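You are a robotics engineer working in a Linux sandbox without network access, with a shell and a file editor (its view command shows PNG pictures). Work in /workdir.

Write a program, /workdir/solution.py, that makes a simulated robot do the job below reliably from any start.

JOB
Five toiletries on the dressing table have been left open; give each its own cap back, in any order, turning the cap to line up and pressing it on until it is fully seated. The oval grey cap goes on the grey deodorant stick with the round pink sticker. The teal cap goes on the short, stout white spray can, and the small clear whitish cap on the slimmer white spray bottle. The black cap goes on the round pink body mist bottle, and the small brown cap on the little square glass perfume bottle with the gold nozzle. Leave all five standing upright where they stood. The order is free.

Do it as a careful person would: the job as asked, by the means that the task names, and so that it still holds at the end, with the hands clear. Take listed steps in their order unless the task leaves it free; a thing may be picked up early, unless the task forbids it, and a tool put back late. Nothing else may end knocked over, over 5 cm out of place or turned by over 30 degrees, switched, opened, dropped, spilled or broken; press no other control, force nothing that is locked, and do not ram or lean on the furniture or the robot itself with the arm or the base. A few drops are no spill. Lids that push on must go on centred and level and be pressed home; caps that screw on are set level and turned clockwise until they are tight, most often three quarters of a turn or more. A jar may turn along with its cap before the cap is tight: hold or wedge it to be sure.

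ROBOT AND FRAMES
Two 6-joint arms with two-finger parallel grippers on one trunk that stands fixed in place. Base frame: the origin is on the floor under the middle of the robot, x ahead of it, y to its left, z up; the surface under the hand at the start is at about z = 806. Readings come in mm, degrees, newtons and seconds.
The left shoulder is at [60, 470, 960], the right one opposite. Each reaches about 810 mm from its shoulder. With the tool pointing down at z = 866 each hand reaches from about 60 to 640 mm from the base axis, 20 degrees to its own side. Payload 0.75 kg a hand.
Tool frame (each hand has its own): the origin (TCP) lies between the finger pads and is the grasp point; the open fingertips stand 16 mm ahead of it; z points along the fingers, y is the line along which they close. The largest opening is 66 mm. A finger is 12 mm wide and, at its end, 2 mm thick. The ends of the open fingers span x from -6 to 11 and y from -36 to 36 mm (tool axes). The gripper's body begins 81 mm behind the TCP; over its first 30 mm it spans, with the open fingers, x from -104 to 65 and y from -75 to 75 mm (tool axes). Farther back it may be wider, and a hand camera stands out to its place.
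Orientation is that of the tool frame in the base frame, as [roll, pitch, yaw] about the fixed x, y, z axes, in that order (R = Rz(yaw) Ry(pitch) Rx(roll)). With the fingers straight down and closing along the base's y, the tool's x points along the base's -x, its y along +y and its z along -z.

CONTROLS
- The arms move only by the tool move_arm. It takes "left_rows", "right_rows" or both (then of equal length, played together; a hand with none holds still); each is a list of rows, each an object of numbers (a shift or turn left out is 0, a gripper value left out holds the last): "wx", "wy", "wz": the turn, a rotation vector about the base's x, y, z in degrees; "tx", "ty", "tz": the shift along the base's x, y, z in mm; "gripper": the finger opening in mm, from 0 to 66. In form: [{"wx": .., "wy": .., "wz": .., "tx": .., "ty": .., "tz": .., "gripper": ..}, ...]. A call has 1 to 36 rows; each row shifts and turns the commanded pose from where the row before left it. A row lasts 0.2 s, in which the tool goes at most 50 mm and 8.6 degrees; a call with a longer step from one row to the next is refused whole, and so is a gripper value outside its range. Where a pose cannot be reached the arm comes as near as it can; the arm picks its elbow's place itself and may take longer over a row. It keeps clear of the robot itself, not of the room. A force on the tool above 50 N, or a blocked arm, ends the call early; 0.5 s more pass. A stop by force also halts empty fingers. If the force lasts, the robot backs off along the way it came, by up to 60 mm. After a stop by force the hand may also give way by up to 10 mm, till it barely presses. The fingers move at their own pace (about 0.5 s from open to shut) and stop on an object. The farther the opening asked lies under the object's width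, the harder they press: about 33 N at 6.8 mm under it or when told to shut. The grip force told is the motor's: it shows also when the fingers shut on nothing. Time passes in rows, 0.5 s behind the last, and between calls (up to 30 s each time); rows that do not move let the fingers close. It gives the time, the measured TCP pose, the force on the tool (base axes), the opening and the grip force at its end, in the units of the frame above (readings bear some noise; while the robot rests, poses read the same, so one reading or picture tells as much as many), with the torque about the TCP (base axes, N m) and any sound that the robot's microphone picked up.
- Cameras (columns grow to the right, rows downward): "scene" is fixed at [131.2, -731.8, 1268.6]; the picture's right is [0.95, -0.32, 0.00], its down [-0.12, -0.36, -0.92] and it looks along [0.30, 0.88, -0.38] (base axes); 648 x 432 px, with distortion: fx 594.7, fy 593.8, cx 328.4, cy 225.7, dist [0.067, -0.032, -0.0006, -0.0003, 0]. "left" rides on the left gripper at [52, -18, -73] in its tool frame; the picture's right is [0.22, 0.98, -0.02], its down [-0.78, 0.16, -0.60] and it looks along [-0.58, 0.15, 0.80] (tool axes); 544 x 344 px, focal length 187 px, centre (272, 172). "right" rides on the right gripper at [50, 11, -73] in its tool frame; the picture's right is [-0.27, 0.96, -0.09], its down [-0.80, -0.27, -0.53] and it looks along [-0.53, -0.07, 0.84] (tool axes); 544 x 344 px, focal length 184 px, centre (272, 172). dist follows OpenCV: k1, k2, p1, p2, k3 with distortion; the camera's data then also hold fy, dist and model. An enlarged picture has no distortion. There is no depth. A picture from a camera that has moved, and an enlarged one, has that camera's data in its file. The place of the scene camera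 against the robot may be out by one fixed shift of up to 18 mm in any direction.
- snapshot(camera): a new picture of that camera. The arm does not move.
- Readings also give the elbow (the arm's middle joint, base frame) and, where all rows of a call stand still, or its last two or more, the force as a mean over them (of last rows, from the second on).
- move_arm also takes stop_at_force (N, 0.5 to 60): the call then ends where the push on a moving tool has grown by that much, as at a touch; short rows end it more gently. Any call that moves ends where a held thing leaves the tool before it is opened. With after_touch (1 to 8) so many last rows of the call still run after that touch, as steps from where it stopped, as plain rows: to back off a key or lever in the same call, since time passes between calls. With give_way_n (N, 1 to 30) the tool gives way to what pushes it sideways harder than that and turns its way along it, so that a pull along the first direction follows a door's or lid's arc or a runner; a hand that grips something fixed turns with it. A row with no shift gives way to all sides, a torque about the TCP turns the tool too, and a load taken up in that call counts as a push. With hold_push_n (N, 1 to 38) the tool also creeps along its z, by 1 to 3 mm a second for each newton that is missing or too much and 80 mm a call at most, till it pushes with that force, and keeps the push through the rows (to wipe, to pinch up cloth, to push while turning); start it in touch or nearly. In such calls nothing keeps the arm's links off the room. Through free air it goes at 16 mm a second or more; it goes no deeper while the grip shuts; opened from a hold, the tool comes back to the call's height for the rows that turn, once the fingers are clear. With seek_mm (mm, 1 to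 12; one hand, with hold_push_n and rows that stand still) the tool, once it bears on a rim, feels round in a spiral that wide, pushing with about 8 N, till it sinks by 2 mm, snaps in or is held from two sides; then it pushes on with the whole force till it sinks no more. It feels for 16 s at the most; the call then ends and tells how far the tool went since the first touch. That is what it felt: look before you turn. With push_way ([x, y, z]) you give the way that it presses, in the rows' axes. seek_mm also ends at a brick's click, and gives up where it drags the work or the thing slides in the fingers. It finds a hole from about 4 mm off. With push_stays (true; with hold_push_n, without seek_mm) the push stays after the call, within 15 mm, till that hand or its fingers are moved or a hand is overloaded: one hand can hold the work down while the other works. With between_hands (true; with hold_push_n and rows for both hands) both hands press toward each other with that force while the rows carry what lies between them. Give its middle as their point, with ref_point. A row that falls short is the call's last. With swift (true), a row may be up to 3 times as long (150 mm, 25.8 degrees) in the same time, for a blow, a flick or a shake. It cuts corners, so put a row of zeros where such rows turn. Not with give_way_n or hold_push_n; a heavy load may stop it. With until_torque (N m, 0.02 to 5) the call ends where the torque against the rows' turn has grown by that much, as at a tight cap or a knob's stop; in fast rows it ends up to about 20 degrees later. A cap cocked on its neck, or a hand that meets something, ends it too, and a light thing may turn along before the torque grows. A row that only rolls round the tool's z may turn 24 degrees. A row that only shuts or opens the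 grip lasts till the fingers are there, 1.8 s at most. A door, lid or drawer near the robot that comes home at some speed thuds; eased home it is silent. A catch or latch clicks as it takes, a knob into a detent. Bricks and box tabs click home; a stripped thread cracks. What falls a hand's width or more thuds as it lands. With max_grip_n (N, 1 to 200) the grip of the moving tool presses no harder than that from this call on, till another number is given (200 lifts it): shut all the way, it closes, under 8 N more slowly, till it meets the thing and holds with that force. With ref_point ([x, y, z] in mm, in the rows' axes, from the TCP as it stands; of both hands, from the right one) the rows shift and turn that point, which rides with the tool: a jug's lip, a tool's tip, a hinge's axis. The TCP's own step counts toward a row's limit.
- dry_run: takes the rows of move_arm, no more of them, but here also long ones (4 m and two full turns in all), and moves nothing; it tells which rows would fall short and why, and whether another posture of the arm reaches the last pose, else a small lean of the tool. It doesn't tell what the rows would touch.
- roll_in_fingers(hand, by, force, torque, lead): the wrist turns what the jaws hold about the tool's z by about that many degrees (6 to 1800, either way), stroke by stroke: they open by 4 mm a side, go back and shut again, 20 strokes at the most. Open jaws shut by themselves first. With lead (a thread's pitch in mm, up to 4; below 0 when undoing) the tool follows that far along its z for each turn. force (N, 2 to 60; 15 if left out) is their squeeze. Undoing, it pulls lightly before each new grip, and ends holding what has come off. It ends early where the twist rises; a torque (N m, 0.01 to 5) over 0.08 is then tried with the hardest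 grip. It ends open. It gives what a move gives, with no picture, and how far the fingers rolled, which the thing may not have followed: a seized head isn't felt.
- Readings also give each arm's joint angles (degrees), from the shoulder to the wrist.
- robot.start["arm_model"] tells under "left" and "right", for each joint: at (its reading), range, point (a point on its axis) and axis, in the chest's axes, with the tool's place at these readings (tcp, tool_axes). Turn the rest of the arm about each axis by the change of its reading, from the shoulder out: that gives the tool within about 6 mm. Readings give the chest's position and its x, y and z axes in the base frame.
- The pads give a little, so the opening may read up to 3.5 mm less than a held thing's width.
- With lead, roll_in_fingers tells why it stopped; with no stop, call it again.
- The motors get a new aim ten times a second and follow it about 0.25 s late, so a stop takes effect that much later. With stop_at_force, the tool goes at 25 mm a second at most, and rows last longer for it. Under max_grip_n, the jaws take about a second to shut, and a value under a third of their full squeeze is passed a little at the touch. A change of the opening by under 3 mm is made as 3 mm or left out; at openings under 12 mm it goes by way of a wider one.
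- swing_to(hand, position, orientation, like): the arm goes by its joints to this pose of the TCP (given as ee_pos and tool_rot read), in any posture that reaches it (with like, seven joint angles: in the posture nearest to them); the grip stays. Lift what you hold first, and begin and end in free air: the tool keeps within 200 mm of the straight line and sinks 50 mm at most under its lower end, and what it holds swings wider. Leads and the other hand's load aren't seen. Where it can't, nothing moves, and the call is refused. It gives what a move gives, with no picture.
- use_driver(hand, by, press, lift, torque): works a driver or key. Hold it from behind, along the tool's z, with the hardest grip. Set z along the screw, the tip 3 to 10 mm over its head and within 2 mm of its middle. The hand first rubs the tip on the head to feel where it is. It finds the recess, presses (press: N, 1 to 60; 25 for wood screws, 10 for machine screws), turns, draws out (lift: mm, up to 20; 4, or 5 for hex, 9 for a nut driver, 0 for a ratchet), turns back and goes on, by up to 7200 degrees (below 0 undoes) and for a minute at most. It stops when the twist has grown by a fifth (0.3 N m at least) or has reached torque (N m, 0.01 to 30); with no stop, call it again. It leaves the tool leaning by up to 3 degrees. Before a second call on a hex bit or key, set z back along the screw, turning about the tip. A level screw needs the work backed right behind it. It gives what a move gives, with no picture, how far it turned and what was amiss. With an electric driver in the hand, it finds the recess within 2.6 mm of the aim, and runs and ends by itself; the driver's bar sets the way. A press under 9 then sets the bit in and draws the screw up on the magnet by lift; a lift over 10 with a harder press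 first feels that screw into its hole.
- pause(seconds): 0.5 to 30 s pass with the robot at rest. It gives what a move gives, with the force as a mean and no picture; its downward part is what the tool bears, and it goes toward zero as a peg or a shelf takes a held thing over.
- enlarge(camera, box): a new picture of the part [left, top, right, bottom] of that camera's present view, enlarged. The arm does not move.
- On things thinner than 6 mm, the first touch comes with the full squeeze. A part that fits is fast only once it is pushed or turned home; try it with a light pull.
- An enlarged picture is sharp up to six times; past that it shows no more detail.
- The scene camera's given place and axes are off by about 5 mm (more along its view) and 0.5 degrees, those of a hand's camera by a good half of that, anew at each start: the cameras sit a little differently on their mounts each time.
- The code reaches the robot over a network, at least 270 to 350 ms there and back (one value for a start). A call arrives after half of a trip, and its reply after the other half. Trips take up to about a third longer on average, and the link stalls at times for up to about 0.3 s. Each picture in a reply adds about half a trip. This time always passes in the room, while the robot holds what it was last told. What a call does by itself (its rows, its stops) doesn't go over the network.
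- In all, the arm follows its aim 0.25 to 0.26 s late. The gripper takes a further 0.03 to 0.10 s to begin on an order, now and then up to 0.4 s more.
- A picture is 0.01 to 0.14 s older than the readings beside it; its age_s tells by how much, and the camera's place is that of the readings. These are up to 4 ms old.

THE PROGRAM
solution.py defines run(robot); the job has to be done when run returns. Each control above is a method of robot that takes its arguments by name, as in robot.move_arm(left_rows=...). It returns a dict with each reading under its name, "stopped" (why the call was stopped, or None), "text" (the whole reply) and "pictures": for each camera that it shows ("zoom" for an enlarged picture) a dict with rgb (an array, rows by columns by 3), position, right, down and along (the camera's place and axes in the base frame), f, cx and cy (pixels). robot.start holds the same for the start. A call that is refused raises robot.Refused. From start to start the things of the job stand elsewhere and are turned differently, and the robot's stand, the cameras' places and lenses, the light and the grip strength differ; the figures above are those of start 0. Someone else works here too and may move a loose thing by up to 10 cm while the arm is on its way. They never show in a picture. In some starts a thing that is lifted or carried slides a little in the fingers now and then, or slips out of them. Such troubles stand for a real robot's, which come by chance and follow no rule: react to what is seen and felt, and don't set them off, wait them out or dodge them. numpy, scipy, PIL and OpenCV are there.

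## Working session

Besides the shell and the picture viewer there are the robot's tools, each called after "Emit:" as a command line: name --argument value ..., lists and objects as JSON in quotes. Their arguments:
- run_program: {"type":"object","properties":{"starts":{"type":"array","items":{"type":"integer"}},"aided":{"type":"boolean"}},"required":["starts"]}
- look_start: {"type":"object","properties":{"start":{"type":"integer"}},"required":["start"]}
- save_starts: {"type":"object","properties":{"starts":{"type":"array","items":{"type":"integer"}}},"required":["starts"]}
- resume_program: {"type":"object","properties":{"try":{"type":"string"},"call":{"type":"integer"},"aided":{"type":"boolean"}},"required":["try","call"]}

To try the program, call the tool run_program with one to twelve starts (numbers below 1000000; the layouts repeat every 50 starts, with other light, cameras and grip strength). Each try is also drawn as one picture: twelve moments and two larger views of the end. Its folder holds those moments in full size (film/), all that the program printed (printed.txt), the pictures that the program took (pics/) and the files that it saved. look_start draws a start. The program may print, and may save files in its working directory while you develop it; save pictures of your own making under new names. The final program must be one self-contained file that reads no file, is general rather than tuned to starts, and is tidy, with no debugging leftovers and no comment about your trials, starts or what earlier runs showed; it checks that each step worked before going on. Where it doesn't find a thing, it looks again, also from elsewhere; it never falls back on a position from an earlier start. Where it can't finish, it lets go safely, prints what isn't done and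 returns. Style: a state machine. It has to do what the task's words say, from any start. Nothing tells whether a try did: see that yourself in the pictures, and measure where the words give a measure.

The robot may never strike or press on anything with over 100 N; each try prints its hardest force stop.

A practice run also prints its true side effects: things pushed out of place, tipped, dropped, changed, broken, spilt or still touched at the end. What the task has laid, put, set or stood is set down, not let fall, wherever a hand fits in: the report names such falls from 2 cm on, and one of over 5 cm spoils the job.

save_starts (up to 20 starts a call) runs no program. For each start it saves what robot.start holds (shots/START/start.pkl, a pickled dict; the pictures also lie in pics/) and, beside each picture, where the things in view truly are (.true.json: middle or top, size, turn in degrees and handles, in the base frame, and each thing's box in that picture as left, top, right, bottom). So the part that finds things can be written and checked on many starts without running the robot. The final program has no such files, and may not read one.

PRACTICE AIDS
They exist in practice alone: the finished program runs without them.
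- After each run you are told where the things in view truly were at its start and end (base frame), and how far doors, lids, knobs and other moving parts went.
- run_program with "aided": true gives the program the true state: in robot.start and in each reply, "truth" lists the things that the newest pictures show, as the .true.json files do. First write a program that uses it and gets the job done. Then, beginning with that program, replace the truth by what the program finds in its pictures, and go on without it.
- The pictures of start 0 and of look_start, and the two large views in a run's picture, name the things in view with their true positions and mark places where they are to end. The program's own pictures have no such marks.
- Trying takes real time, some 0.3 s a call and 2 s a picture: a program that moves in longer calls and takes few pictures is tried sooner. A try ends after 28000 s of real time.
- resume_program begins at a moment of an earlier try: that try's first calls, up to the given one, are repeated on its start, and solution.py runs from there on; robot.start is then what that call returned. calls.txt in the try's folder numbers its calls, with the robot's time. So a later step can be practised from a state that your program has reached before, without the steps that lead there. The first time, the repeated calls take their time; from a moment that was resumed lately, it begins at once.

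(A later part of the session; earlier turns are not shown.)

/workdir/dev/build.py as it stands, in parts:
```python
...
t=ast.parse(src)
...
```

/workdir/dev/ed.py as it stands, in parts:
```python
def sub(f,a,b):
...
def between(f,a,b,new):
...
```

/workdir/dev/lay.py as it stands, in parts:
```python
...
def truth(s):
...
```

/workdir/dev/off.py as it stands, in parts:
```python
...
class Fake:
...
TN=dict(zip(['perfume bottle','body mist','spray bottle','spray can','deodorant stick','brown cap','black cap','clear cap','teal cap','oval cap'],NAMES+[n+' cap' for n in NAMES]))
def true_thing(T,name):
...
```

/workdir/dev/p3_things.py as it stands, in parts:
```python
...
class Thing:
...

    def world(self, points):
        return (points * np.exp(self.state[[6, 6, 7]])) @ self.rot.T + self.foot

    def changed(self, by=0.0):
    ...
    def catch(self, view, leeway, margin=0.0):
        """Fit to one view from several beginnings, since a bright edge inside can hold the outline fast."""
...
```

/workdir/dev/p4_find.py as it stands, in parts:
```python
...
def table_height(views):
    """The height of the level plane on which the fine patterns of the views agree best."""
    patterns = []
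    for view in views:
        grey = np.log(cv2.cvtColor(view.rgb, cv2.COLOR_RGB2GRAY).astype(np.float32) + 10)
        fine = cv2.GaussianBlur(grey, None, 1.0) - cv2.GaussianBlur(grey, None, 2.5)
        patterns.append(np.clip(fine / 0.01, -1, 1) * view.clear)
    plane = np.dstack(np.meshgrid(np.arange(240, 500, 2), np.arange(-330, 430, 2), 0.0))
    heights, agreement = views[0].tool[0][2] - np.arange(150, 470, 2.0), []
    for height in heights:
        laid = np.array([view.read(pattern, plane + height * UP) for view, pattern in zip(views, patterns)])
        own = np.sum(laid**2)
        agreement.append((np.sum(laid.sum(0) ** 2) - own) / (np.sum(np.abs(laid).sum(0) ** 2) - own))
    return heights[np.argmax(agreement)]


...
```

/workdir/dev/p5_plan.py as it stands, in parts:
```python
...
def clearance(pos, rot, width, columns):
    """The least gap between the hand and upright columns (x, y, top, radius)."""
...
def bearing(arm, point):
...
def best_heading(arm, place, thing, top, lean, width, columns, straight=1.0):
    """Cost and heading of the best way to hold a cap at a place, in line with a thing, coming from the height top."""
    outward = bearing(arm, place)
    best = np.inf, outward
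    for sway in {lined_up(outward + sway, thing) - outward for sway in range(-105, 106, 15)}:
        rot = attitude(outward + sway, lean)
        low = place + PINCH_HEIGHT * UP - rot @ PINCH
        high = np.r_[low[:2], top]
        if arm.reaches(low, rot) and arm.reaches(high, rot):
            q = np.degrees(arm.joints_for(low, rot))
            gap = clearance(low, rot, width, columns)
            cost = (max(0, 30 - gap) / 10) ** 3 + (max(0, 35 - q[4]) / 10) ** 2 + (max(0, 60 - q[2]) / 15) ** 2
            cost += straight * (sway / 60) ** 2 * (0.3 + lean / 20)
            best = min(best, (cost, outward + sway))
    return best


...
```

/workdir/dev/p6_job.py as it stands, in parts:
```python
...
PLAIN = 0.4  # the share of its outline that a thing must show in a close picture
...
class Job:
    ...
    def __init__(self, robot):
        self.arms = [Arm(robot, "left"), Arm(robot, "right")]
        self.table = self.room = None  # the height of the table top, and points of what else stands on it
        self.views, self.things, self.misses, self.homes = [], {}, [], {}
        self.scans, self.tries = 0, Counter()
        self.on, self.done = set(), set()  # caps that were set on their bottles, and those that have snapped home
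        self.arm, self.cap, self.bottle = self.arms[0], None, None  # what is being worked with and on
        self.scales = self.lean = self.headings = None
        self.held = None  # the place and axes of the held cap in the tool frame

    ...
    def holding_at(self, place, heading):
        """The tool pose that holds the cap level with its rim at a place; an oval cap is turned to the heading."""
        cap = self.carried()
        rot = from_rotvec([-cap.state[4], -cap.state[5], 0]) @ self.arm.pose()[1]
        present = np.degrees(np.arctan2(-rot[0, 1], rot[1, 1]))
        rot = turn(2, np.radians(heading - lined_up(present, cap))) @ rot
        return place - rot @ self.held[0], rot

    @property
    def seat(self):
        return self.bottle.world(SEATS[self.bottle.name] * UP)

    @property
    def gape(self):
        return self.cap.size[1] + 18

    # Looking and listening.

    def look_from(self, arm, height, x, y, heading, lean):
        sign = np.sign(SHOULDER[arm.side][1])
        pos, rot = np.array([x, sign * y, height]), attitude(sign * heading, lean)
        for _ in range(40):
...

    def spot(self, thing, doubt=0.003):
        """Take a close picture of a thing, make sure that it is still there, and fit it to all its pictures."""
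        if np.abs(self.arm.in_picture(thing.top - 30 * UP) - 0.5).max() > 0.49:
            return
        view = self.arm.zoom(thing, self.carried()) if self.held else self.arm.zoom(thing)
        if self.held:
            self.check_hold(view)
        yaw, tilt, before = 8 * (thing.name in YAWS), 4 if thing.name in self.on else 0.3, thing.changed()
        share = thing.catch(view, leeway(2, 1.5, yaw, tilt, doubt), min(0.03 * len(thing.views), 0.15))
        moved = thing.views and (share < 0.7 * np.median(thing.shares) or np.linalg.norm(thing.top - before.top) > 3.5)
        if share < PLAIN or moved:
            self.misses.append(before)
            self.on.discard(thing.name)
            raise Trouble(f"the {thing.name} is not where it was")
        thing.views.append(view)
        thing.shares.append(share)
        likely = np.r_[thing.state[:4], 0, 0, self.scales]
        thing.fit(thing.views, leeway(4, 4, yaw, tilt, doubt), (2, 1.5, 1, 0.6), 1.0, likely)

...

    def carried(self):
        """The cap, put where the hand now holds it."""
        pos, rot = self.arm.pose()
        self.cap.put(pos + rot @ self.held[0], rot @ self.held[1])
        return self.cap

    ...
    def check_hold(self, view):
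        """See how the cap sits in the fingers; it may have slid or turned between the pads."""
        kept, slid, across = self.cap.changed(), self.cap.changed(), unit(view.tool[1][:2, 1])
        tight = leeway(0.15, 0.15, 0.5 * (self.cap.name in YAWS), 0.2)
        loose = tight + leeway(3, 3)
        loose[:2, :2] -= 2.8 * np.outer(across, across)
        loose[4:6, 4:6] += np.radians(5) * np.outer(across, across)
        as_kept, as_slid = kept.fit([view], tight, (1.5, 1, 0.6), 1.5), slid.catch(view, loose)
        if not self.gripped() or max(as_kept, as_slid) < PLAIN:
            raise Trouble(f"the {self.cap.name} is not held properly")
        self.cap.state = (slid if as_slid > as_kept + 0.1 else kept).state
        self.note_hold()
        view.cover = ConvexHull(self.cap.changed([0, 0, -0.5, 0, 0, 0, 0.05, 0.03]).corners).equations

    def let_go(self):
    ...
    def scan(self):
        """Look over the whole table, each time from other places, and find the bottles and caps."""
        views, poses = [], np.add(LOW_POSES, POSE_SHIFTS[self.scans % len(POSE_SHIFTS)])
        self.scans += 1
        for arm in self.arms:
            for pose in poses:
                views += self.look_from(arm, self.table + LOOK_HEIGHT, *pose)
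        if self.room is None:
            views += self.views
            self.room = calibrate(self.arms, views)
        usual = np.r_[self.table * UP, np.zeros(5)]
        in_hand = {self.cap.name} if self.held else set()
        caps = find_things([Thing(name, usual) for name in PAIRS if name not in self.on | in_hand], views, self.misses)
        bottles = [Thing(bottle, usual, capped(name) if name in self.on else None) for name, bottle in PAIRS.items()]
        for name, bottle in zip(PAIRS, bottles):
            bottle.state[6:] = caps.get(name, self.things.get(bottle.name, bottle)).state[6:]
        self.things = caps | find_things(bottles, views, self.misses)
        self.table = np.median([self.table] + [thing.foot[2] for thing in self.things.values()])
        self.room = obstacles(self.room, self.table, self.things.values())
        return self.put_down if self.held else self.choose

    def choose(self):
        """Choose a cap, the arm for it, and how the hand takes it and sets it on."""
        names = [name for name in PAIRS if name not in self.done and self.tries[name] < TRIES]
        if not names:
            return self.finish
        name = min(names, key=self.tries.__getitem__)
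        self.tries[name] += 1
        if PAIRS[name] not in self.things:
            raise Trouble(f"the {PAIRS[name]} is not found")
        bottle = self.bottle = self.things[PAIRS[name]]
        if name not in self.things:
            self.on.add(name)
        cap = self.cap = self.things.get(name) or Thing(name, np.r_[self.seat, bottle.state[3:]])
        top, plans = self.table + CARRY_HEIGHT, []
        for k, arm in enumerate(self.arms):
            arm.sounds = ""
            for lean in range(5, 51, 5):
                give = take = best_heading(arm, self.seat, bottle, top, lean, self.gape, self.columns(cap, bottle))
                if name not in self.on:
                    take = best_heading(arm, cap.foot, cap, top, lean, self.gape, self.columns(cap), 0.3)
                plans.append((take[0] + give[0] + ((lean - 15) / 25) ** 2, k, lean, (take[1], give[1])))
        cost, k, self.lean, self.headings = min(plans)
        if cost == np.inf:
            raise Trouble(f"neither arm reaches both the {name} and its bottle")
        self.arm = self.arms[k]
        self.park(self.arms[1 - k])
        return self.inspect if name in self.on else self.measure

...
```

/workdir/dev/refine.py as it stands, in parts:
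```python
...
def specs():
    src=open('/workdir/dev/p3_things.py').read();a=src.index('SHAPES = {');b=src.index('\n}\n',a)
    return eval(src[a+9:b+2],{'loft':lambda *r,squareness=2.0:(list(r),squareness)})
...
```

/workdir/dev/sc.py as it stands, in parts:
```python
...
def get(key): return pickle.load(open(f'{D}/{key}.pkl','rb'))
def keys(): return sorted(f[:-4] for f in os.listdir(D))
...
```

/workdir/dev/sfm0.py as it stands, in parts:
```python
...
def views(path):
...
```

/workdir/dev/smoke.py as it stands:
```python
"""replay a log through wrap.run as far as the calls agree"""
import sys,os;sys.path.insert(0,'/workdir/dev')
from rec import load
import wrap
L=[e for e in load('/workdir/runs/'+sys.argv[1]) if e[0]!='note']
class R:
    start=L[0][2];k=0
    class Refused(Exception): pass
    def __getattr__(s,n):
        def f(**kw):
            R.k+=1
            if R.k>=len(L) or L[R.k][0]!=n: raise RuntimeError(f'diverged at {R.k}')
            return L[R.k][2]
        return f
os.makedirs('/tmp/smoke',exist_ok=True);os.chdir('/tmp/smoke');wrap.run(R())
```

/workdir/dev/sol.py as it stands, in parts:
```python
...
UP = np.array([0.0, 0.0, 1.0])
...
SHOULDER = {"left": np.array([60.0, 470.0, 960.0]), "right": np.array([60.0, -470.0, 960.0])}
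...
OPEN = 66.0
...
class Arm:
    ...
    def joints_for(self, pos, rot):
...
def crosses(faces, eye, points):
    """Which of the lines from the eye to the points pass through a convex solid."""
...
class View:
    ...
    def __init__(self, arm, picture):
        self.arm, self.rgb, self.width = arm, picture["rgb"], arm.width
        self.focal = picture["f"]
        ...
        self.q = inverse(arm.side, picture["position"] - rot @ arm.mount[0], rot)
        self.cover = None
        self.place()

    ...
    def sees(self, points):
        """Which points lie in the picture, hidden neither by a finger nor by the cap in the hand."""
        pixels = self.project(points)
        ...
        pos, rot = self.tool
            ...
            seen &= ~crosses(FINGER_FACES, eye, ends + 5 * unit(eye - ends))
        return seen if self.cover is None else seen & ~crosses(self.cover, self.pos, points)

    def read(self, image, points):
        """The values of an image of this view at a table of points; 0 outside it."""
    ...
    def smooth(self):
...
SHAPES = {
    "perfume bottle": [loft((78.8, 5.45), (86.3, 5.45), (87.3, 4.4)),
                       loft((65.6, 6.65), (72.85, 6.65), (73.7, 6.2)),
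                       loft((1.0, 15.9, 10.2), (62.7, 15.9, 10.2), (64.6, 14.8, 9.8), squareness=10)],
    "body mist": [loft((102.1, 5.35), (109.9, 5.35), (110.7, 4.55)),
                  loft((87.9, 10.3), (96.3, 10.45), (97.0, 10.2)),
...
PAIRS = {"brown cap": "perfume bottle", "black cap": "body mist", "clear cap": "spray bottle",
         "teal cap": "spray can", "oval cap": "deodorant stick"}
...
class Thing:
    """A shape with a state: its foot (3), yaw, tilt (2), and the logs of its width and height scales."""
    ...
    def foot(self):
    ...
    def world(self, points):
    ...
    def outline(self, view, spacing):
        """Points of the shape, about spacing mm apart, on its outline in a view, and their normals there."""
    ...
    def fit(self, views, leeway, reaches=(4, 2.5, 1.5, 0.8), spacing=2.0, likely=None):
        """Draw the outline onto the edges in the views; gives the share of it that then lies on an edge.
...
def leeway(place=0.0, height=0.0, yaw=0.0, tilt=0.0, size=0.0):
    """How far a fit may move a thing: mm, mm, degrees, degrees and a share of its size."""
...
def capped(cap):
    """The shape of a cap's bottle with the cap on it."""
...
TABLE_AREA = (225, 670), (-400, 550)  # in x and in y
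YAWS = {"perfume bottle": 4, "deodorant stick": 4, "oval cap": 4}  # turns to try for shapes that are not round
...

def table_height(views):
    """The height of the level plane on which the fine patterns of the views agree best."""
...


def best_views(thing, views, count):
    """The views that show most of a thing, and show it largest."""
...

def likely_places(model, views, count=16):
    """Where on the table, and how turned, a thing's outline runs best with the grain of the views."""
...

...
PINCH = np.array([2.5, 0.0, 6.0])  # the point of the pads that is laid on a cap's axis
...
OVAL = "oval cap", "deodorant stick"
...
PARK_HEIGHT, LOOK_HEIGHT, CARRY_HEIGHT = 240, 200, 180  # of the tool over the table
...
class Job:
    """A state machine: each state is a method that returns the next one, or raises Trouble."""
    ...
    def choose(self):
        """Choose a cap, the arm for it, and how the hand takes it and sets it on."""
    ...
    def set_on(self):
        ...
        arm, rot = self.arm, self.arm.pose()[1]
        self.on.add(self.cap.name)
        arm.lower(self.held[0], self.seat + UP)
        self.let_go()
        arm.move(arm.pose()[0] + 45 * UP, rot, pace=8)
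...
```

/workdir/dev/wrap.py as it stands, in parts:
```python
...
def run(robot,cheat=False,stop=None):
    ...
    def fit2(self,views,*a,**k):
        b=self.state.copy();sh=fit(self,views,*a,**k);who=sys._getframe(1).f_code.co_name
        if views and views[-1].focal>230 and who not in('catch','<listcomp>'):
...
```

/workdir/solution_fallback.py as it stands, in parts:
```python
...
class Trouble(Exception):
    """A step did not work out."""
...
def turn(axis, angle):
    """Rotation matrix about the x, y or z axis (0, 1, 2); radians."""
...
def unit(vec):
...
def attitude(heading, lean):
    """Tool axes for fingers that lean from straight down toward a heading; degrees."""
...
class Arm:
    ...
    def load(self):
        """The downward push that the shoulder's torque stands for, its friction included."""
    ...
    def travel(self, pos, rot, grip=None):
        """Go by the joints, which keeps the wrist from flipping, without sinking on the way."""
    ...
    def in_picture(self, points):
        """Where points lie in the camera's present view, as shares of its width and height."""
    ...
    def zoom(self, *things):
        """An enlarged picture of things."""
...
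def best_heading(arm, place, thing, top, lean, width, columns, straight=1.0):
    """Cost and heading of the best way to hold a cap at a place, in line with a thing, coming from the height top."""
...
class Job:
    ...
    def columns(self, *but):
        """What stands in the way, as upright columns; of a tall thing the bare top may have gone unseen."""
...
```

```bash
cd /workdir/dev; cat ed.py; cat > e1.py <<'E'
from ed import *
s=open('p4_find.py').read()
a=s.index('YAWS =');b=s.index('def table_height')
s=s[:a]+'''YAWS = {"perfume bottle": 6, "deodorant stick": 6, "oval cap": 10}  # turns to try for shapes that are not round
SHEER = "perfume bottle", "clear cap"  # their outlines are faint
# Brightness, redness and yellowness against the table top: of each body and of each open bottle's nozzle.
TINTS = {"perfume bottle": [(-0.27, 0.17, 0.06), (-0.47, 0.11, 0.21)], "brown cap": [(-0.7, 0.35, 0.24)],
         "body mist": [(-0.4, 0.5, -0.21), (-1.45, 0.04, -0.04)], "black cap": [(-1.35, 0.04, -0.04)],
         "spray bottle": [(0.14, 0.01, -0.01), (0.2, 0.03, -0.02)], "clear cap": [(0.3, 0.02, -0.04)],
         "spray can": [(0.26, 0.02, -0.04), (0.15, 0.03, -0.02)], "teal cap": [(-0.25, -0.88, 0.01)],
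         "deodorant stick": [(0.1, 0.05, -0.02), (0.25, 0.03, -0.02)], "oval cap": [(0.18, 0.045, -0.015)]}


'''+s[b:]
a=s.index('def likely_places')
s=s[:a]+'''def tinted(view, table):
    """A picture as brightness, redness and yellowness against the table top, in logs of ratios."""
    top = np.dstack(np.meshgrid(np.arange(290, 510, 12), np.arange(-260, 340, 12), table))
    colours = view.read(view.smooth, top)[view.read(view.clear, top) > 0]
    ground = np.median(colours if len(colours) > 20 else view.smooth[view.clear > 0], 0)
    return np.log((view.smooth + 8) / (ground + 8)) @ np.float32([[1 / 3, 1, 0], [1 / 3, -1, 1], [1 / 3, 0, -1]])


def off_colour(thing, views, shifts=np.zeros((1, 1, 3))):
    """How unlike its own colours a thing looks, shifted so: about 1 is usual, and over 10 it is something else."""
    patches = [thing.parts[-1]] + [np.vstack(thing.parts[:2])] * (thing.parts is SHAPES[thing.name])
    off = []
    for patch, usual in zip(patches, TINTS[thing.name]):
        inside = thing.world(0.5 * patch.mean(0) + 0.5 * patch[::7]) + shifts
        seen = np.median(np.hstack([view.read(view.tints, inside) for view in views]), 1)
        spread = np.array([0.25, 0.04, 0.04]) + np.array([0, 0.12, 0.1]) * abs(usual[1])
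        off.append(np.sum(((seen - usual) / spread) ** 2, 1))
    return np.mean(off, 0)


def likely_places(model, views, count=16):
    """Where on the table, and how turned, a thing best suits the colours and the grain of the views."""
    shifts = np.dstack(np.meshgrid(*[np.arange(-26, 27, 4.0)] * 2, 0)).reshape(-1, 1, 3)
    turns = YAWS.get(model.name, 1)
    found = []
    for x in np.arange(*TABLE_AREA[0], 56) + 28:
        for y in np.arange(*TABLE_AREA[1], 56) + 28:
            thing = Thing(model.name, np.r_[x, y, model.state[2:]], model.parts)
            chosen = best_views(thing, views, 7)
            if len(chosen) < 2:
                continue
            unlike = 0.015 * np.minimum(off_colour(thing, chosen, shifts), 40)
            for thing.state[3] in np.arange(turns) * np.pi / turns:
                score = -unlike
                for view in chosen:
                    points, normals = thing.outline(view, 6.0)
                    doubled = np.c_[normals[:, 0] ** 2 - normals[:, 1] ** 2, 2 * normals.prod(1)]
                    grain = view.read(view.grain, thing.world(points) + shifts)
                    score += np.sum(grain * doubled, 2).mean(1) / (len(chosen) + 0.5)
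                found.append(np.c_[score, thing.state + np.pad(shifts[:, 0], ((0, 0), (0, 5)))])
    found, things = np.vstack(found + [np.zeros((0, 9))]), []
    while len(found) and len(things) < count:
        things.append(Thing(model.name, found[found[:, 0].argmax(), 1:], model.parts))
        found = found[np.linalg.norm(found[:, 1:3] - things[-1].foot[:2], axis=1) > 22]
    return things


def find_things(models, views, misses):
    """Find things by shape and colour; each place goes to the thing that fits it best.

    misses are earlier finds that a close look did not bear out.
    """
    rated, things = [], {}
    for model in models:
        free = leeway(5, 3, 30 * (model.name in YAWS), 0, 0.05 if model.name in PAIRS else 0.025)
        for thing in likely_places(model, views):
            near = best_views(thing, views, 8)
            if near and off_colour(thing, near)[0] < 30:
                share = thing.fit(near, free, (5, 4, 2.5, 2, 1.5, 0.8))
                stretch = np.sum(np.linalg.solve(free, thing.state - model.state)[6:] ** 2)
                score = share - 0.02 * off_colour(thing, near)[0] - 0.005 * stretch
                missed = sum(m.name == thing.name and np.linalg.norm(m.foot - thing.foot) < 12 for m in misses)
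                if score > (0.2 if thing.name in SHEER else 0.3):
                    rated.append((score - 0.1 * missed, thing))
    for _, thing in sorted(rated, key=lambda pair: -pair[0]):
        if all(np.linalg.norm(thing.foot - other.foot) > 20 for other in things.values()):
            things.setdefault(thing.name, thing)
    return things


'''
open('p4_find.py','w').write(s)
s=open('p2_view.py').read()
s=s.replace("        self.cover = None\n","        self.covers = []  # the faces of convex solids that hide what is behind them\n        self.tints = None\n")
s=s.replace("""        return seen if self.cover is None else seen & ~crosses(self.cover, self.pos, points)
""","""        for faces in self.covers:
            seen &= ~crosses(faces, self.pos, points)
        return seen
""").replace("hidden neither by a finger nor by the cap in the hand","hidden neither by a finger nor by another thing")
open('p2_view.py','w').write(s)
E
python3 e1.py; cat > t15.py <<'E'
from sc import *
import sol
from multiprocessing import Pool
cv2.setNumThreads(1)
cap=[]
def srt(l,key): l=sorted(l,key=key);cap[:]=l;return l
sol.sorted=srt
def one(p):
    V,z,T,on=get(p);F={};o=[];t0=time.time()
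    for v in V: v.covers=[];v.tints=tinted(v,z)
    for ms in (lambda:[Thing(c,[0,0,z,0,0,0,0,0]) for c in PAIRS if c not in on],lambda:[Thing(b,np.r_[0,0,z,0,0,0,(F[c] if c in F else true_thing(T,c)).state[6:]],capped(c) if c in on else None) for c,b in PAIRS.items()]):
        ms=ms();f=find_things(ms,V,[]);F.update(f)
        for m in ms:
            n=m.name;th=f.get(n);tt=true_thing(T,n)
            if not th: o.append(n[:9]+' MISSING');continue
            s=[s for s,t in cap if t is th][0];s2=max([s for s,t in cap if t.name==n and all(np.linalg.norm(t.foot-u.foot)>20 for u in f.values())]+[0])
            dy=np.degrees((th.state[3]-tt.state[3]+np.pi/2)%np.pi-np.pi/2)*(n in YAWS)
            o.append(f'{n[:2]+n[6]} {s*100:.0f}'+f'/{s2*100:.0f}'*int(s2>0)+(' WRONG' if np.linalg.norm(th.foot-tt.foot)>14 else '')+(f' yaw{dy:.0f}' if abs(dy)>6 else ''))
    return '|'.join([p[1:4]+p[9:],f'{time.time()-t0:.0f}s',*o])
K=[k for k in keys() if any(a in k for a in sys.argv[1:])]
with Pool(2) as P:
    for l in P.imap(one,K): print(l,flush=True)
E
python3 build.py; export OMP_NUM_THREADS=1 OPENBLAS_NUM_THREADS=1; time python3 t15.py _
```

```text
def sub(f,a,b):
    s=open(f).read();assert s.count(a)==1,(f,a,s.count(a));open(f,'w').write(s.replace(a,b))
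def between(f,a,b,new):
    s=open(f).read();i=s.index(a);j=s.index(b,i);open(f,'w').write(s[:i]+new+s[j:])
unused tinted
17_4_0|39s|brc 74|blc 78|clc 52/24|tea 73|ova 77|pee 48|boi 60|spb 56|spc 61|dea 61
19_0_0|41s|brc 82|blc 81|clc 45/21|tea 66|ova 71/43|pee 39|boi 65|spb 59|spc 62|dea 69
19_11_0|37s|brc 86|blc 80|clc 49/25|tea 75|ova 81/49|pee 39|boi 58|spb 65|spc 69|dea 75
19_1_0|39s|brc 76|blc 77|clc 49/26|tea 66|ova 61/34|pee 43|boi 64|spb 59|spc 62|dea 53
19_20_0|40s|brc 77|blc 77|clc 42/24|tea 68|ova 81/47|pee 31|boi 63|spb 57/30|spc 63|dea 70
19_25_0|40s|brc 81|blc 76|clc 33/21|tea 71|ova 85/40|pee 45|boi 53|spb 35|spc 43|dea 67
19_3_0|36s|brc 84|blc 83|clc 53/26|tea 68|ova 82/39|pee 49|boi 62|spb 60/32|spc 72|dea 73
19_7_0|40s|brc 74|blc 81|clc 39/26|tea 63|ova 76/42|pee 52|boi 62|spb 56|spc 62|dea 68
19_9_0|37s|brc 76|blc 78|clc 55/26|tea 62|ova 74/35|pee 48|boi 57|spb 59|spc 65|dea 58
21_0_0|40s|brc 82|blc 81|clc 45/21|tea 68|ova 71/42|pee 40|boi 65|spb 58|spc 61|dea 68
21_2_0|39s|brc 74|blc 82|clc 43/25|tea 66|ova 73/42|pee 56|boi 64|spb 63|spc 57|dea 66
21_5_0|39s|brc 77|blc 84|clc 45/23|tea 70|ova 75|pee 54|boi 67|spb 59|spc 62/31|dea 59
21_8_0|38s|brc 70|blc 85|clc 45|tea 67|ova 44/33 yaw19|pee 53|boi 59|spb 66/31|spc 64|dea 64
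22_10_0|39s|brc 79|blc 83|clc 40/25|tea 69|ova 67/30|pee 32|boi 58|spb 57|spc 53|dea 63
22_12_0|38s|brc 83|blc 77|clc 50/27|tea 63|ova 71/50|pee 41|boi 57|spb 66|spc 66|dea 63/31
22_12_1|26s|ova 61/33|pee 67/33|boi 63|spb 65/30|spc 71/34|dea 53
22_12_2|25s|ova 68/33|pee 63/36|boi 62|spb 68/31|spc 68/40|dea 58/34
22_12_3|26s|ova 67/41|pee 63/33|boi 63|spb 66|spc 68/36|dea 57/32
22_13_0|40s|brc 70|blc 85|clc 51/28|tea 73|ova 84/49|pee 39|boi 58|spb 62|spc 67|dea 62
22_13_1|26s|ova 76/45|pee 62|boi 56|spb 58|spc 63/32|dea 48/30
22_13_2|28s|ova 75|pee 60|boi 67|spb 61/32|spc 64/35|dea 52/34
22_13_3|27s|ova 79/41|pee 62|boi 62|spb 58|spc 57/32|dea 46/34
22_6_0|38s|brc 83|blc 85|clc 49/27|tea 73|ova 80/31|pee 38|boi 54|spb 66/33|spc 63/33|dea 65/32
22_6_1|32s|brc 87|blc 81|clc 51|tea 74|ova 60/34|pee 40/20|boi 55|spb 60|spc 68|dea 56/35
22_6_2|35s|brc 81|blc 83|clc 50/23|tea 71|ova 68/31|pee 37/22|boi 57|spb 57/40|spc 63/35|dea 59/36
22_6_3|22s|blc 86|pee 53/27|boi 58|spb 65/35|spc 71|dea 40/38 WRONG
real	7m38.450s
user	14m34.427s
sys	0m2.107s
```

```bash
cd /workdir/dev; cat > t22.py <<'E'
"""plan costs at a CHOOSE"""
from off import *
L=load('/workdir/runs/'+sys.argv[1]);J=Job(Fake(L[0][2]))
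st=[kw for n,kw,r in L if n=='note' and 'errors' in kw and kw['state']=='choose'][0]
for a,e in zip(J.arms,st['errors']): a.errors=e
J.table,J.room,J.things=st['table'],st['room'],{k:Thing(k,s) for k,s in st['things'].items()}
name=[n for n in PAIRS if n.startswith(sys.argv[2])][0];cap,bottle=J.cap,J.bottle=J.things[name],J.things[PAIRS[name]];top=J.table+CARRY_HEIGHT
for arm in J.arms:
    print(arm.side,[(lean,*np.round(best_heading(arm,J.seat,bottle,top,lean,J.gape,J.columns(cap,bottle)),1).tolist(),*np.round(best_heading(arm,cap.foot,cap,top,lean,J.gape,J.columns(cap),0.3),1).tolist()) for lean in range(10,51,10)])
P=J.room;P=P[(P[:,0]<480)&(P[:,1]>-400)&(P[:,1]<500)];print(len(P),(P-[0,0,J.table]).round()[:40].tolist())
E
python3 t22.py 022_start13 brown; cat t20.py | head -30
```

```text
left [(10, inf, -67.7, inf, -65.3), (20, inf, -67.7, inf, -65.3), (30, inf, -67.7, 9.3, -65.3), (40, 1.3, -67.7, 10.1, -95.3), (50, 0.7, -82.7, 20.3, -50.3)]
right [(10, 0.0, 46.6, 40.2, 94.6), (20, 0.1, 46.6, 29.5, -55.4), (30, 0.7, 16.6, 15.2, -55.4), (40, 1.0, 16.6, 16.4, -55.4), (50, 0.7, 16.6, 17.3, -55.4)]
4 [[296.0, 265.0, 25.0], [301.0, 275.0, 22.0], [301.0, 275.0, 24.0], [292.0, 277.0, 19.0]]
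from chain import *
I=insts(*sys.argv[1:]);S={};catch=Thing.catch;rng=np.random.default_rng(0)
def c2(self,view,lee,*a):
    b=self.changed();sh=catch(self,view,lee,*a)
    if sys._getframe(1).f_code.co_name=='spot':
        o=[]
        for d in (10,25,45):
            t=rng.uniform(0,7);o.append(catch(b.changed([d*np.cos(t),d*np.sin(t),0,0,0,0,0,0]),view,lee,*a))
        S.setdefault((self.name,view.st['state']=='carry'),[]).append([sh,*o,np.linalg.norm(self.top-b.top)*(len(self.views)>0)])
    return sh
Thing.catch=c2
for o in I: chain1(o)
for k,v in S.items():
    v=np.array(v);print(k,'true',np.percentile(v[:,0],[0,10,50]),'moved med',np.median(v[:,1:4],0),'max',v[:,1:4].max(0),'jump',v[:,4].max().round(1))
```

```bash
cd /workdir/dev; cat > e2.py <<'E'
from ed import *
f='p4_find.py'
between(f,'def find_things','    for _, thing in sorted','''def find_things(models, views, verdicts):
    """Find things by shape and colour; each place goes to the thing that fits it best.

    verdicts are earlier finds, each with 1 where a close look bore it out and -1 where it did not.
    """
    rated, things = [], {}
    for model in models:
        free = leeway(5, 3, 20 * (model.name in YAWS), 0, 0.05 if model.name in PAIRS else 0.025)
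        for guess in likely_places(model, views):
            near = best_views(guess, views, 8)
            if not near or off_colour(guess, near)[0] > 30:
                continue
            trials = {reaches: guess.changed() for reaches in ((5, 4, 2.5, 2, 1.5, 0.8), (2, 2, 2, 1.5, 1.5, 0.8))}
            share, reaches = max((trial.fit(near, free, reaches), reaches) for reaches, trial in trials.items())
            thing = trials[reaches]
            stretch = np.sum(np.linalg.solve(free, thing.state - model.state)[6:] ** 2)
            score = share - 0.02 * off_colour(thing, near)[0] - 0.005 * stretch
            credit = sum(verdict for earlier, verdict in verdicts
                         if earlier.name == thing.name and np.linalg.norm(earlier.foot - thing.foot) < 12)
            if score > (0.2 if thing.name in SHEER else 0.3):
                rated.append((score + 0.1 * credit, thing))
''')
sub(f,'count=16','count=12')
sub('p5_plan.py','range(-105, 106, 15)','range(-150, 151, 15)')
f='p6_job.py'
s=open(f).read()
s=s.replace('self.views, self.things, self.misses, self.homes','self.views, self.things, self.verdicts, self.homes').replace('views, self.misses)','views, self.verdicts)')
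open(f,'w').write(s)
between(f,'    def spot(self','    def carried(self','''    def shows(self, thing, doubt):
        """Take a close picture of a thing and, if it plainly shows where it was, fit the thing to all its pictures."""
        view = self.arm.zoom(thing, self.carried()) if self.held else self.arm.zoom(thing)
        if self.held:
            self.check_hold(view)
        view.covers += [other.cover for other in self.things.values() if other is not thing]
        yaw, tilt, before = 8 * (thing.name in YAWS), 4 if thing.name in self.on else 0.3, thing.changed()
        share = thing.catch(view, leeway(2, 1.5, yaw, tilt, doubt), min(0.03 * len(thing.views), 0.15))
        moved = thing.views and (share < 0.7 * np.median(thing.shares) or np.linalg.norm(thing.top - before.top) > 3.5)
        if share < PLAIN or moved:
            thing.state = before.state
            return False
        thing.views.append(view)
        thing.shares.append(share)
        likely = np.r_[thing.state[:4], 0, 0, self.scales]
        thing.fit(thing.views, leeway(4, 4, yaw, tilt, doubt), (2, 1.5, 1, 0.6), 1.0, likely)
        return True

    def miss(self, thing):
        self.verdicts.append((thing.changed(), -1))
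        self.on.discard(thing.name)
        raise Trouble(f"the {thing.name} is not where it was")

    def spot(self, thing, doubt=0.003):
        """Make sure that a thing in the camera's view is still there, and measure it anew."""
        if np.abs(self.arm.in_picture(thing.top - 30 * UP) - 0.5).max() < 0.49 and not self.shows(thing, doubt):
            self.miss(thing)

    def look_round(self, thing, doubt):
        """Measure a thing from three sides; doubt is the share by which its size may be out."""
        back, lean = (65, 10) if thing.top[2] < self.table + 55 else (110, 20)
        thing.views, thing.shares, failures = [], [], 0
        for sway, far in ((-40, 1), (0, 1.7), (40, 1), (20, 1.3), (-15, 1)):
            if len(thing.views) == 3 or failures == 2:
                break
            heading = bearing(self.arm, thing.foot) / 2 + sway
            pos = np.r_[thing.foot[:2], self.table + CARRY_HEIGHT] - back * far * turn(2, np.radians(heading))[:, 0]
            pos, rot = np.maximum(pos, [260, -330, 0]), attitude(heading, lean * far)
            for _ in range(20):
                if self.arm.reaches(pos, rot) and clearance(pos, rot, OPEN, self.columns()) > 25:
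                    self.arm.travel(pos, rot, OPEN)
                    failures += self.in_view(thing) and not self.shows(thing, doubt)
                    break
                pos[:2] += 5 * unit(SHOULDER[self.arm.side][:2] - pos[:2])
        if failures == 2 or max(thing.shares, default=0) < 1.3 * PLAIN:
            self.miss(thing)

''')
sub(f,'''        if np.abs(self.arm.in_picture(thing.top - 30 * UP) - 0.5).max() < 0.49 and not''','''        if self.in_view(thing) and not''')
sub(f,'''    def shows(self''','''    def in_view(self, thing):
        return np.abs(self.arm.in_picture(thing.top - 30 * UP) - 0.5).max() < 0.49

    def shows(self''')
sub(f,"        view.cover = ConvexHull(self.cap.changed([0, 0, -0.5, 0, 0, 0, 0.05, 0.03]).corners).equations\n","        view.covers.append(self.cap.cover)\n")
sub(f,'''        if cost == np.inf:
''','''        if cost == np.inf:
            self.verdicts += [(cap.changed(), -1), (bottle.changed(), -1)]
''')
sub(f,'''        usual = np.r_[self.table * UP, np.zeros(5)]
''','''        for view in views:
            view.tints = tinted(view, self.table)
        usual = np.r_[self.table * UP, np.zeros(5)]
''')
sub('p3_things.py','''    def world(self''','''    @property
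    def cover(self):
        """The faces of a convex solid round the thing."""
        return ConvexHull(self.changed([0, 0, -0.5, 0, 0, 0, 0.05, 0.03]).corners).equations

    def world(self''')
E
python3 e2.py; python3 build.py; ls ../shots | head -50 | tr '\n' ' '; cat lay.py | head -20
```

```text
long 1026
0 1 10 11 12 13 14 15 16 17 18 19 2 20 21 22 23 24 25 26 27 28 29 3 30 31 32 33 34 4 5 6 7 8 9 import json,pickle,numpy as np
N=['square perfume bottle','pink body mist','small face mist','dry shampoo can','deodorant stick']
def truth(s):
    T={}
    for c in ('scene','left','right'):
        for t in json.load(open(f'/workdir/shots/{s}/pics/000_{c}.true.json'))['things']: T[t['name']]=t
    return T
if __name__=='__main__':
  for s in range(35):
    T=truth(s);z0=T[N[0]]['foot_top_z'][0];o=f'{s:2d} z{z0:.0f} '
    for n in N:
        c=T[n]['centre'];top=T[n]['foot_top_z'][1]+14+35
        best=[]
        for sy in (-470,470):
            r=np.hypot(c[0]-60,c[1]-sy)
            th=np.arange(0,91);d=np.hypot(r-200*np.sin(np.radians(th)),top+200*np.cos(np.radians(th))-960)
            best.append(th[d<590][0] if (d<590).any() else 99)
        o+=f'| {c[0]:.0f},{c[1]:4.0f} R{best[0]:2d} L{best[1]:2d} '
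    for n in ('green mousse can cap','roll-on cap'):
        o+=f" {n[:4]} {T[n]['centre'][0]:.0f},{T[n]['centre'][1]:.0f},h{T[n]['foot_top_z'][1]-z0:.0f}" if n in T else ''
```

```bash
cd /workdir/dev; sed -n 1026p sol.py; cat > e3.py <<'E'
from ed import *
f='p6_job.py'
sub(f,'''"""Take a close picture of a thing and, if it plainly shows where it was, fit the thing to all its pictures."""''','''"""Whether a close picture shows a thing where it was; if so, the thing is fitted to all its pictures."""''')
sub(f,'''        self.on.add(self.cap.name)
        arm.lower''','''        self.on.add(self.cap.name)
        self.verdicts.append((self.bottle.changed(), 1))
        arm.lower''')
E
python3 e3.py; python3 build.py
cat > t23.py <<'E'
"""planner on true layouts"""
from off import *
import lay,sol
for s in range(35):
    T=lay.truth(s);J=Job(Fake(pickle.load(open(f'/workdir/shots/{s}/start.pkl','rb'))))
    J.things={n:true_thing(T,n) for n in TN if TN[n] in T};J.table=J.things['body mist'].foot[2];J.room=np.zeros((0,3));J.park=lambda a:0;o=[]
    for name in PAIRS:
        try: J.choose()
        except Trouble as e: o.append(str(e));continue
        rot=attitude(J.headings[0],J.lean);g0=clearance(J.cap.foot+19*UP-rot@PINCH,rot,J.gape,J.columns(J.cap))
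        rot=attitude(J.headings[1],J.lean);p=J.seat+19*UP-rot@PINCH;g1=clearance(p,rot,J.gape,J.columns(J.cap,J.bottle))
        sw=J.headings[1]-bearing(J.arm,J.seat);s0=J.headings[0]-bearing(J.arm,J.cap.foot);q=np.degrees(J.arm.joints_for(p,rot))
        if min(g0,g1)<18 or J.lean>35 or abs(sw)>40 or abs(s0)>90 or q[2]<45: o.append(f'{name[:3]} {J.arm.side[0]}{J.lean} g{g0:.0f},{g1:.0f} sw{s0:.0f},{sw:.0f} q{q[2]:.0f}')
    print(s,*o,sep=' | ')
E
python3 t23.py
```

```text
        caps = find_things([Thing(name, usual) for name in PAIRS if name not in self.on | in_hand], views, self.verdicts)
long 1026
0 | ova l15 g-6,88 sw-15,-15 q93
1 | bro r10 g-1,105 sw0,0 q116 | bla r15 g3,44 sw0,0 q75 | cle l15 g2,36 sw0,0 q63 | tea l15 g4,29 sw0,0 q93 | ova l5 g-5,24 sw67,67 q55
2 | tea r40 g29,50 sw-30,0 q52 | ova l5 g24,154 sw144,-54 q86
3 | cle l45 g47,16 sw45,-45 q47
4 | cle r15 g2,47 sw0,0 q69 | tea l15 g4,49 sw0,0 q93 | ova l5 g-5,53 sw-67,-67 q104
5 | cle l15 g2,73 sw0,0 q70 | ova l10 g40,60 sw-13,-55 q50
6 | ova l5 g-5,38 sw57,57 q81
7 | cle l5 g16,67 sw150,0 q88 | ova l5 g-6,29 sw44,44 q78
8
9 | cle l15 g2,30 sw0,0 q94 | tea l10 g4,29 sw0,0 q74 | ova l5 g-5,219 sw12,12 q134
10 | cle l25 g2,34 sw0,0 q62 | ova l35 g24,67 sw-49,84 q100
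11 | tea l45 g34,117 sw45,0 q48 | ova l5 g31,197 sw-57,84 q90
12 | cle l20 g2,91 sw0,0 q59 | tea l15 g4,53 sw0,0 q111 | ova l5 g-4,38 sw59,59 q74
13 | bro r15 g22,133 sw-150,0 q118 | cle r15 g2,54 sw0,0 q64 | tea l5 g33,27 sw0,-45 q88 | ova l5 g66,4 sw-77,45 q75
14 | bla r15 g3,26 sw15,15 q71 | cle r10 g2,26 sw30,30 q55 | tea l15 g4,60 sw0,0 q58 | ova l5 g-4,136 sw-35,-35 q78
15 | bro r5 g-1,154 sw0,0 q124 | bla r15 g3,82 sw0,0 q69 | cle l15 g2,56 sw0,0 q70 | tea l15 g4,84 sw0,0 q83 | ova l5 g-5,79 sw-56,-56 q87
16 | bro r15 g-2,156 sw0,0 q124 | cle l15 g2,34 sw0,0 q62 | ova l20 g1,81 sw156,37 q133
17 | bro r15 g-1,84 sw0,0 q82 | bla l25 g3,56 sw0,0 q56 | cle l15 g2,103 sw0,0 q91 | ova l5 g11,104 sw3,-13 q125
18 | ova l5 g-9,119 sw11,-80 q105
19 | bla r15 g3,82 sw0,0 q102 | cle r15 g2,62 sw0,0 q62 | tea l15 g4,74 sw0,0 q91 | ova l5 g-5,86 sw-30,-30 q88
20 | tea l15 g4,29 sw0,0 q115 | ova l5 g16,44 sw-53,41 q106
21 | tea l30 g4,83 sw0,0 q62 | ova l10 g-5,146 sw-23,-23 q83
22 | ova l20 g-6,91 sw157,-53 q124
23 | tea l15 g4,47 sw0,0 q99 | ova l5 g-5,152 sw69,69 q134
24 | bro r15 g-1,224 sw0,0 q105 | bla l15 g2,91 sw0,0 q80 | cle l20 g0,70 sw0,0 q63 | ova l10 g31,50 sw91,11 q87
25 | cle r45 g27,26 sw-45,15 q51
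26 | cle l25 g2,85 sw0,0 q63 | ova l5 g44,115 sw-55,-78 q96
27 | bro r10 g-1,147 sw0,0 q104 | cle l15 g2,30 sw0,0 q98 | ova l35 g-1,58 sw-34,-23 q132
28 | bla r15 g3,68 sw0,0 q103 | cle r15 g2,47 sw0,0 q77
29
30 | bro r15 g-1,106 sw0,0 q75 | bla r20 g3,66 sw0,0 q63 | cle l15 g2,70 sw0,0 q75 | tea l15 g4,31 sw0,0 q101 | ova l5 g27,52 sw122,-55 q97
31 | bro r5 g31,127 sw-135,0 q115 | ova l5 g-6,61 sw51,51 q86
32 | tea l45 g36,12 sw45,-30 q50 | ova l15 g58,63 sw-17,76 q46
33 | bro r10 g-1,43 sw0,0 q105 | bla r15 g3,52 sw0,0 q95 | cle l15 g2,29 sw0,0 q58 | tea l15 g4,27 sw0,0 q79 | ova l5 g-5,160 sw-48,-48 q111
34
```

```bash
cd /workdir/dev; cat > e4.py <<'E'
from ed import *
f='p6_job.py'
sub(f,'''        in_hand = {self.cap.name} if self.held else set()
        caps = find_things([Thing(name, usual) for name in PAIRS if name not in self.on | in_hand], views, self.verdicts)
''','''        taken = self.on | ({self.cap.name} if self.held else set())
        caps = find_things([Thing(name, usual) for name in PAIRS if name not in taken], views, self.verdicts)
''')
sub(f,'''        name = min(names, key=self.tries.__getitem__)
''','''        # The oval cap leaves the hand no choice of heading, and to far bottles it leans over the near ones.
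        depths = {name: self.things[PAIRS[name]].foot[0] if PAIRS[name] in self.things else 0 for name in names}
        name = min(names, key=lambda name: (self.tries[name], name not in OVAL, -depths[name]))
''')
E
python3 e4.py; python3 build.py; python3 smoke.py 022_start6; tail -5 /tmp/smoke/out.txt; cat ../solution.py
```

```text
CRASH
done 0 
  File "/workdir/dev/smoke.py", line 12, in f
    if R.k>=len(L) or L[R.k][0]!=n: raise RuntimeError(f'diverged at {R.k}')
                                    ^^^^^^^^^^^^^^^^^^^^^^^^^^^^^^^^^^^^^^^^
RuntimeError: diverged at 75

import sys; sys.path.insert(0,'/workdir/dev')
import wrap
def run(robot): wrap.run(robot,cheat=False)
```

```bash
cd /workdir/dev; head -12 /tmp/smoke/out.txt | cut -c1-160; python3 smoke.py 022_start10; grep -v "^ *File\|^    " /tmp/smoke/out.txt | cut -c1-160 | tail -15
```

```text
#0 SURVEY cpu2
#36 SCAN cpu13
#72 CHOOSE cpu60
#73 MEASURE cpu61 oval cap left 5 [-63.76  32.38] [-32.72  -8.94 117.17   2.02  70.75 -28.59]  65.9
Traceback (most recent call last):
  File "/workdir/dev/wrap.py", line 57, in run
    try: sol.run(r)
         ~~~~~~~^^^
  File "/workdir/dev/sol.py", line 1212, in run
    state = state()
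  File "/workdir/dev/wrap.py", line 45, in g
    return f(self)
CRASH
done 0 
#0 SURVEY cpu1
#36 SCAN cpu12
#72 CHOOSE cpu61
#73 MEASURE cpu61 oval cap left 35 [-83.89  51.05] [-30.9   -9.76 116.55  -4.13  72.17 -31.31]  66.1
   #75 catch shows deodorant stick 0.00 d[0. 0. 0.] [-0. -0.]
   #77 catch shows deodorant stick 0.00 d[0. 0. 0.] [-0. -0.]
Trouble: the deodorant stick is not where it was.
#77 RECOVER cpu61 oval cap left 35 [-83.89  51.05] [-12.22 -25.31 123.62  -3.35  80.1    0.45]  66.1
#78 SCAN cpu61 oval cap left 35 [-83.89  51.05] [-12.22 -25.31 123.62  -3.35  80.1    0.45]  66.1
Traceback (most recent call last):
RuntimeError: diverged at 79
```

```bash
cd /workdir/dev; sed -i "s/who=sys._getframe(1).f_code.co_name/who=sys._getframe(1).f_code.co_name.replace('shows','spot')/g" wrap.py; grep -c "replace('shows'" wrap.py; df -h /workdir | tail -1
```

```text
2
/dev/vda        252G  4.2G   77G   6% /
```

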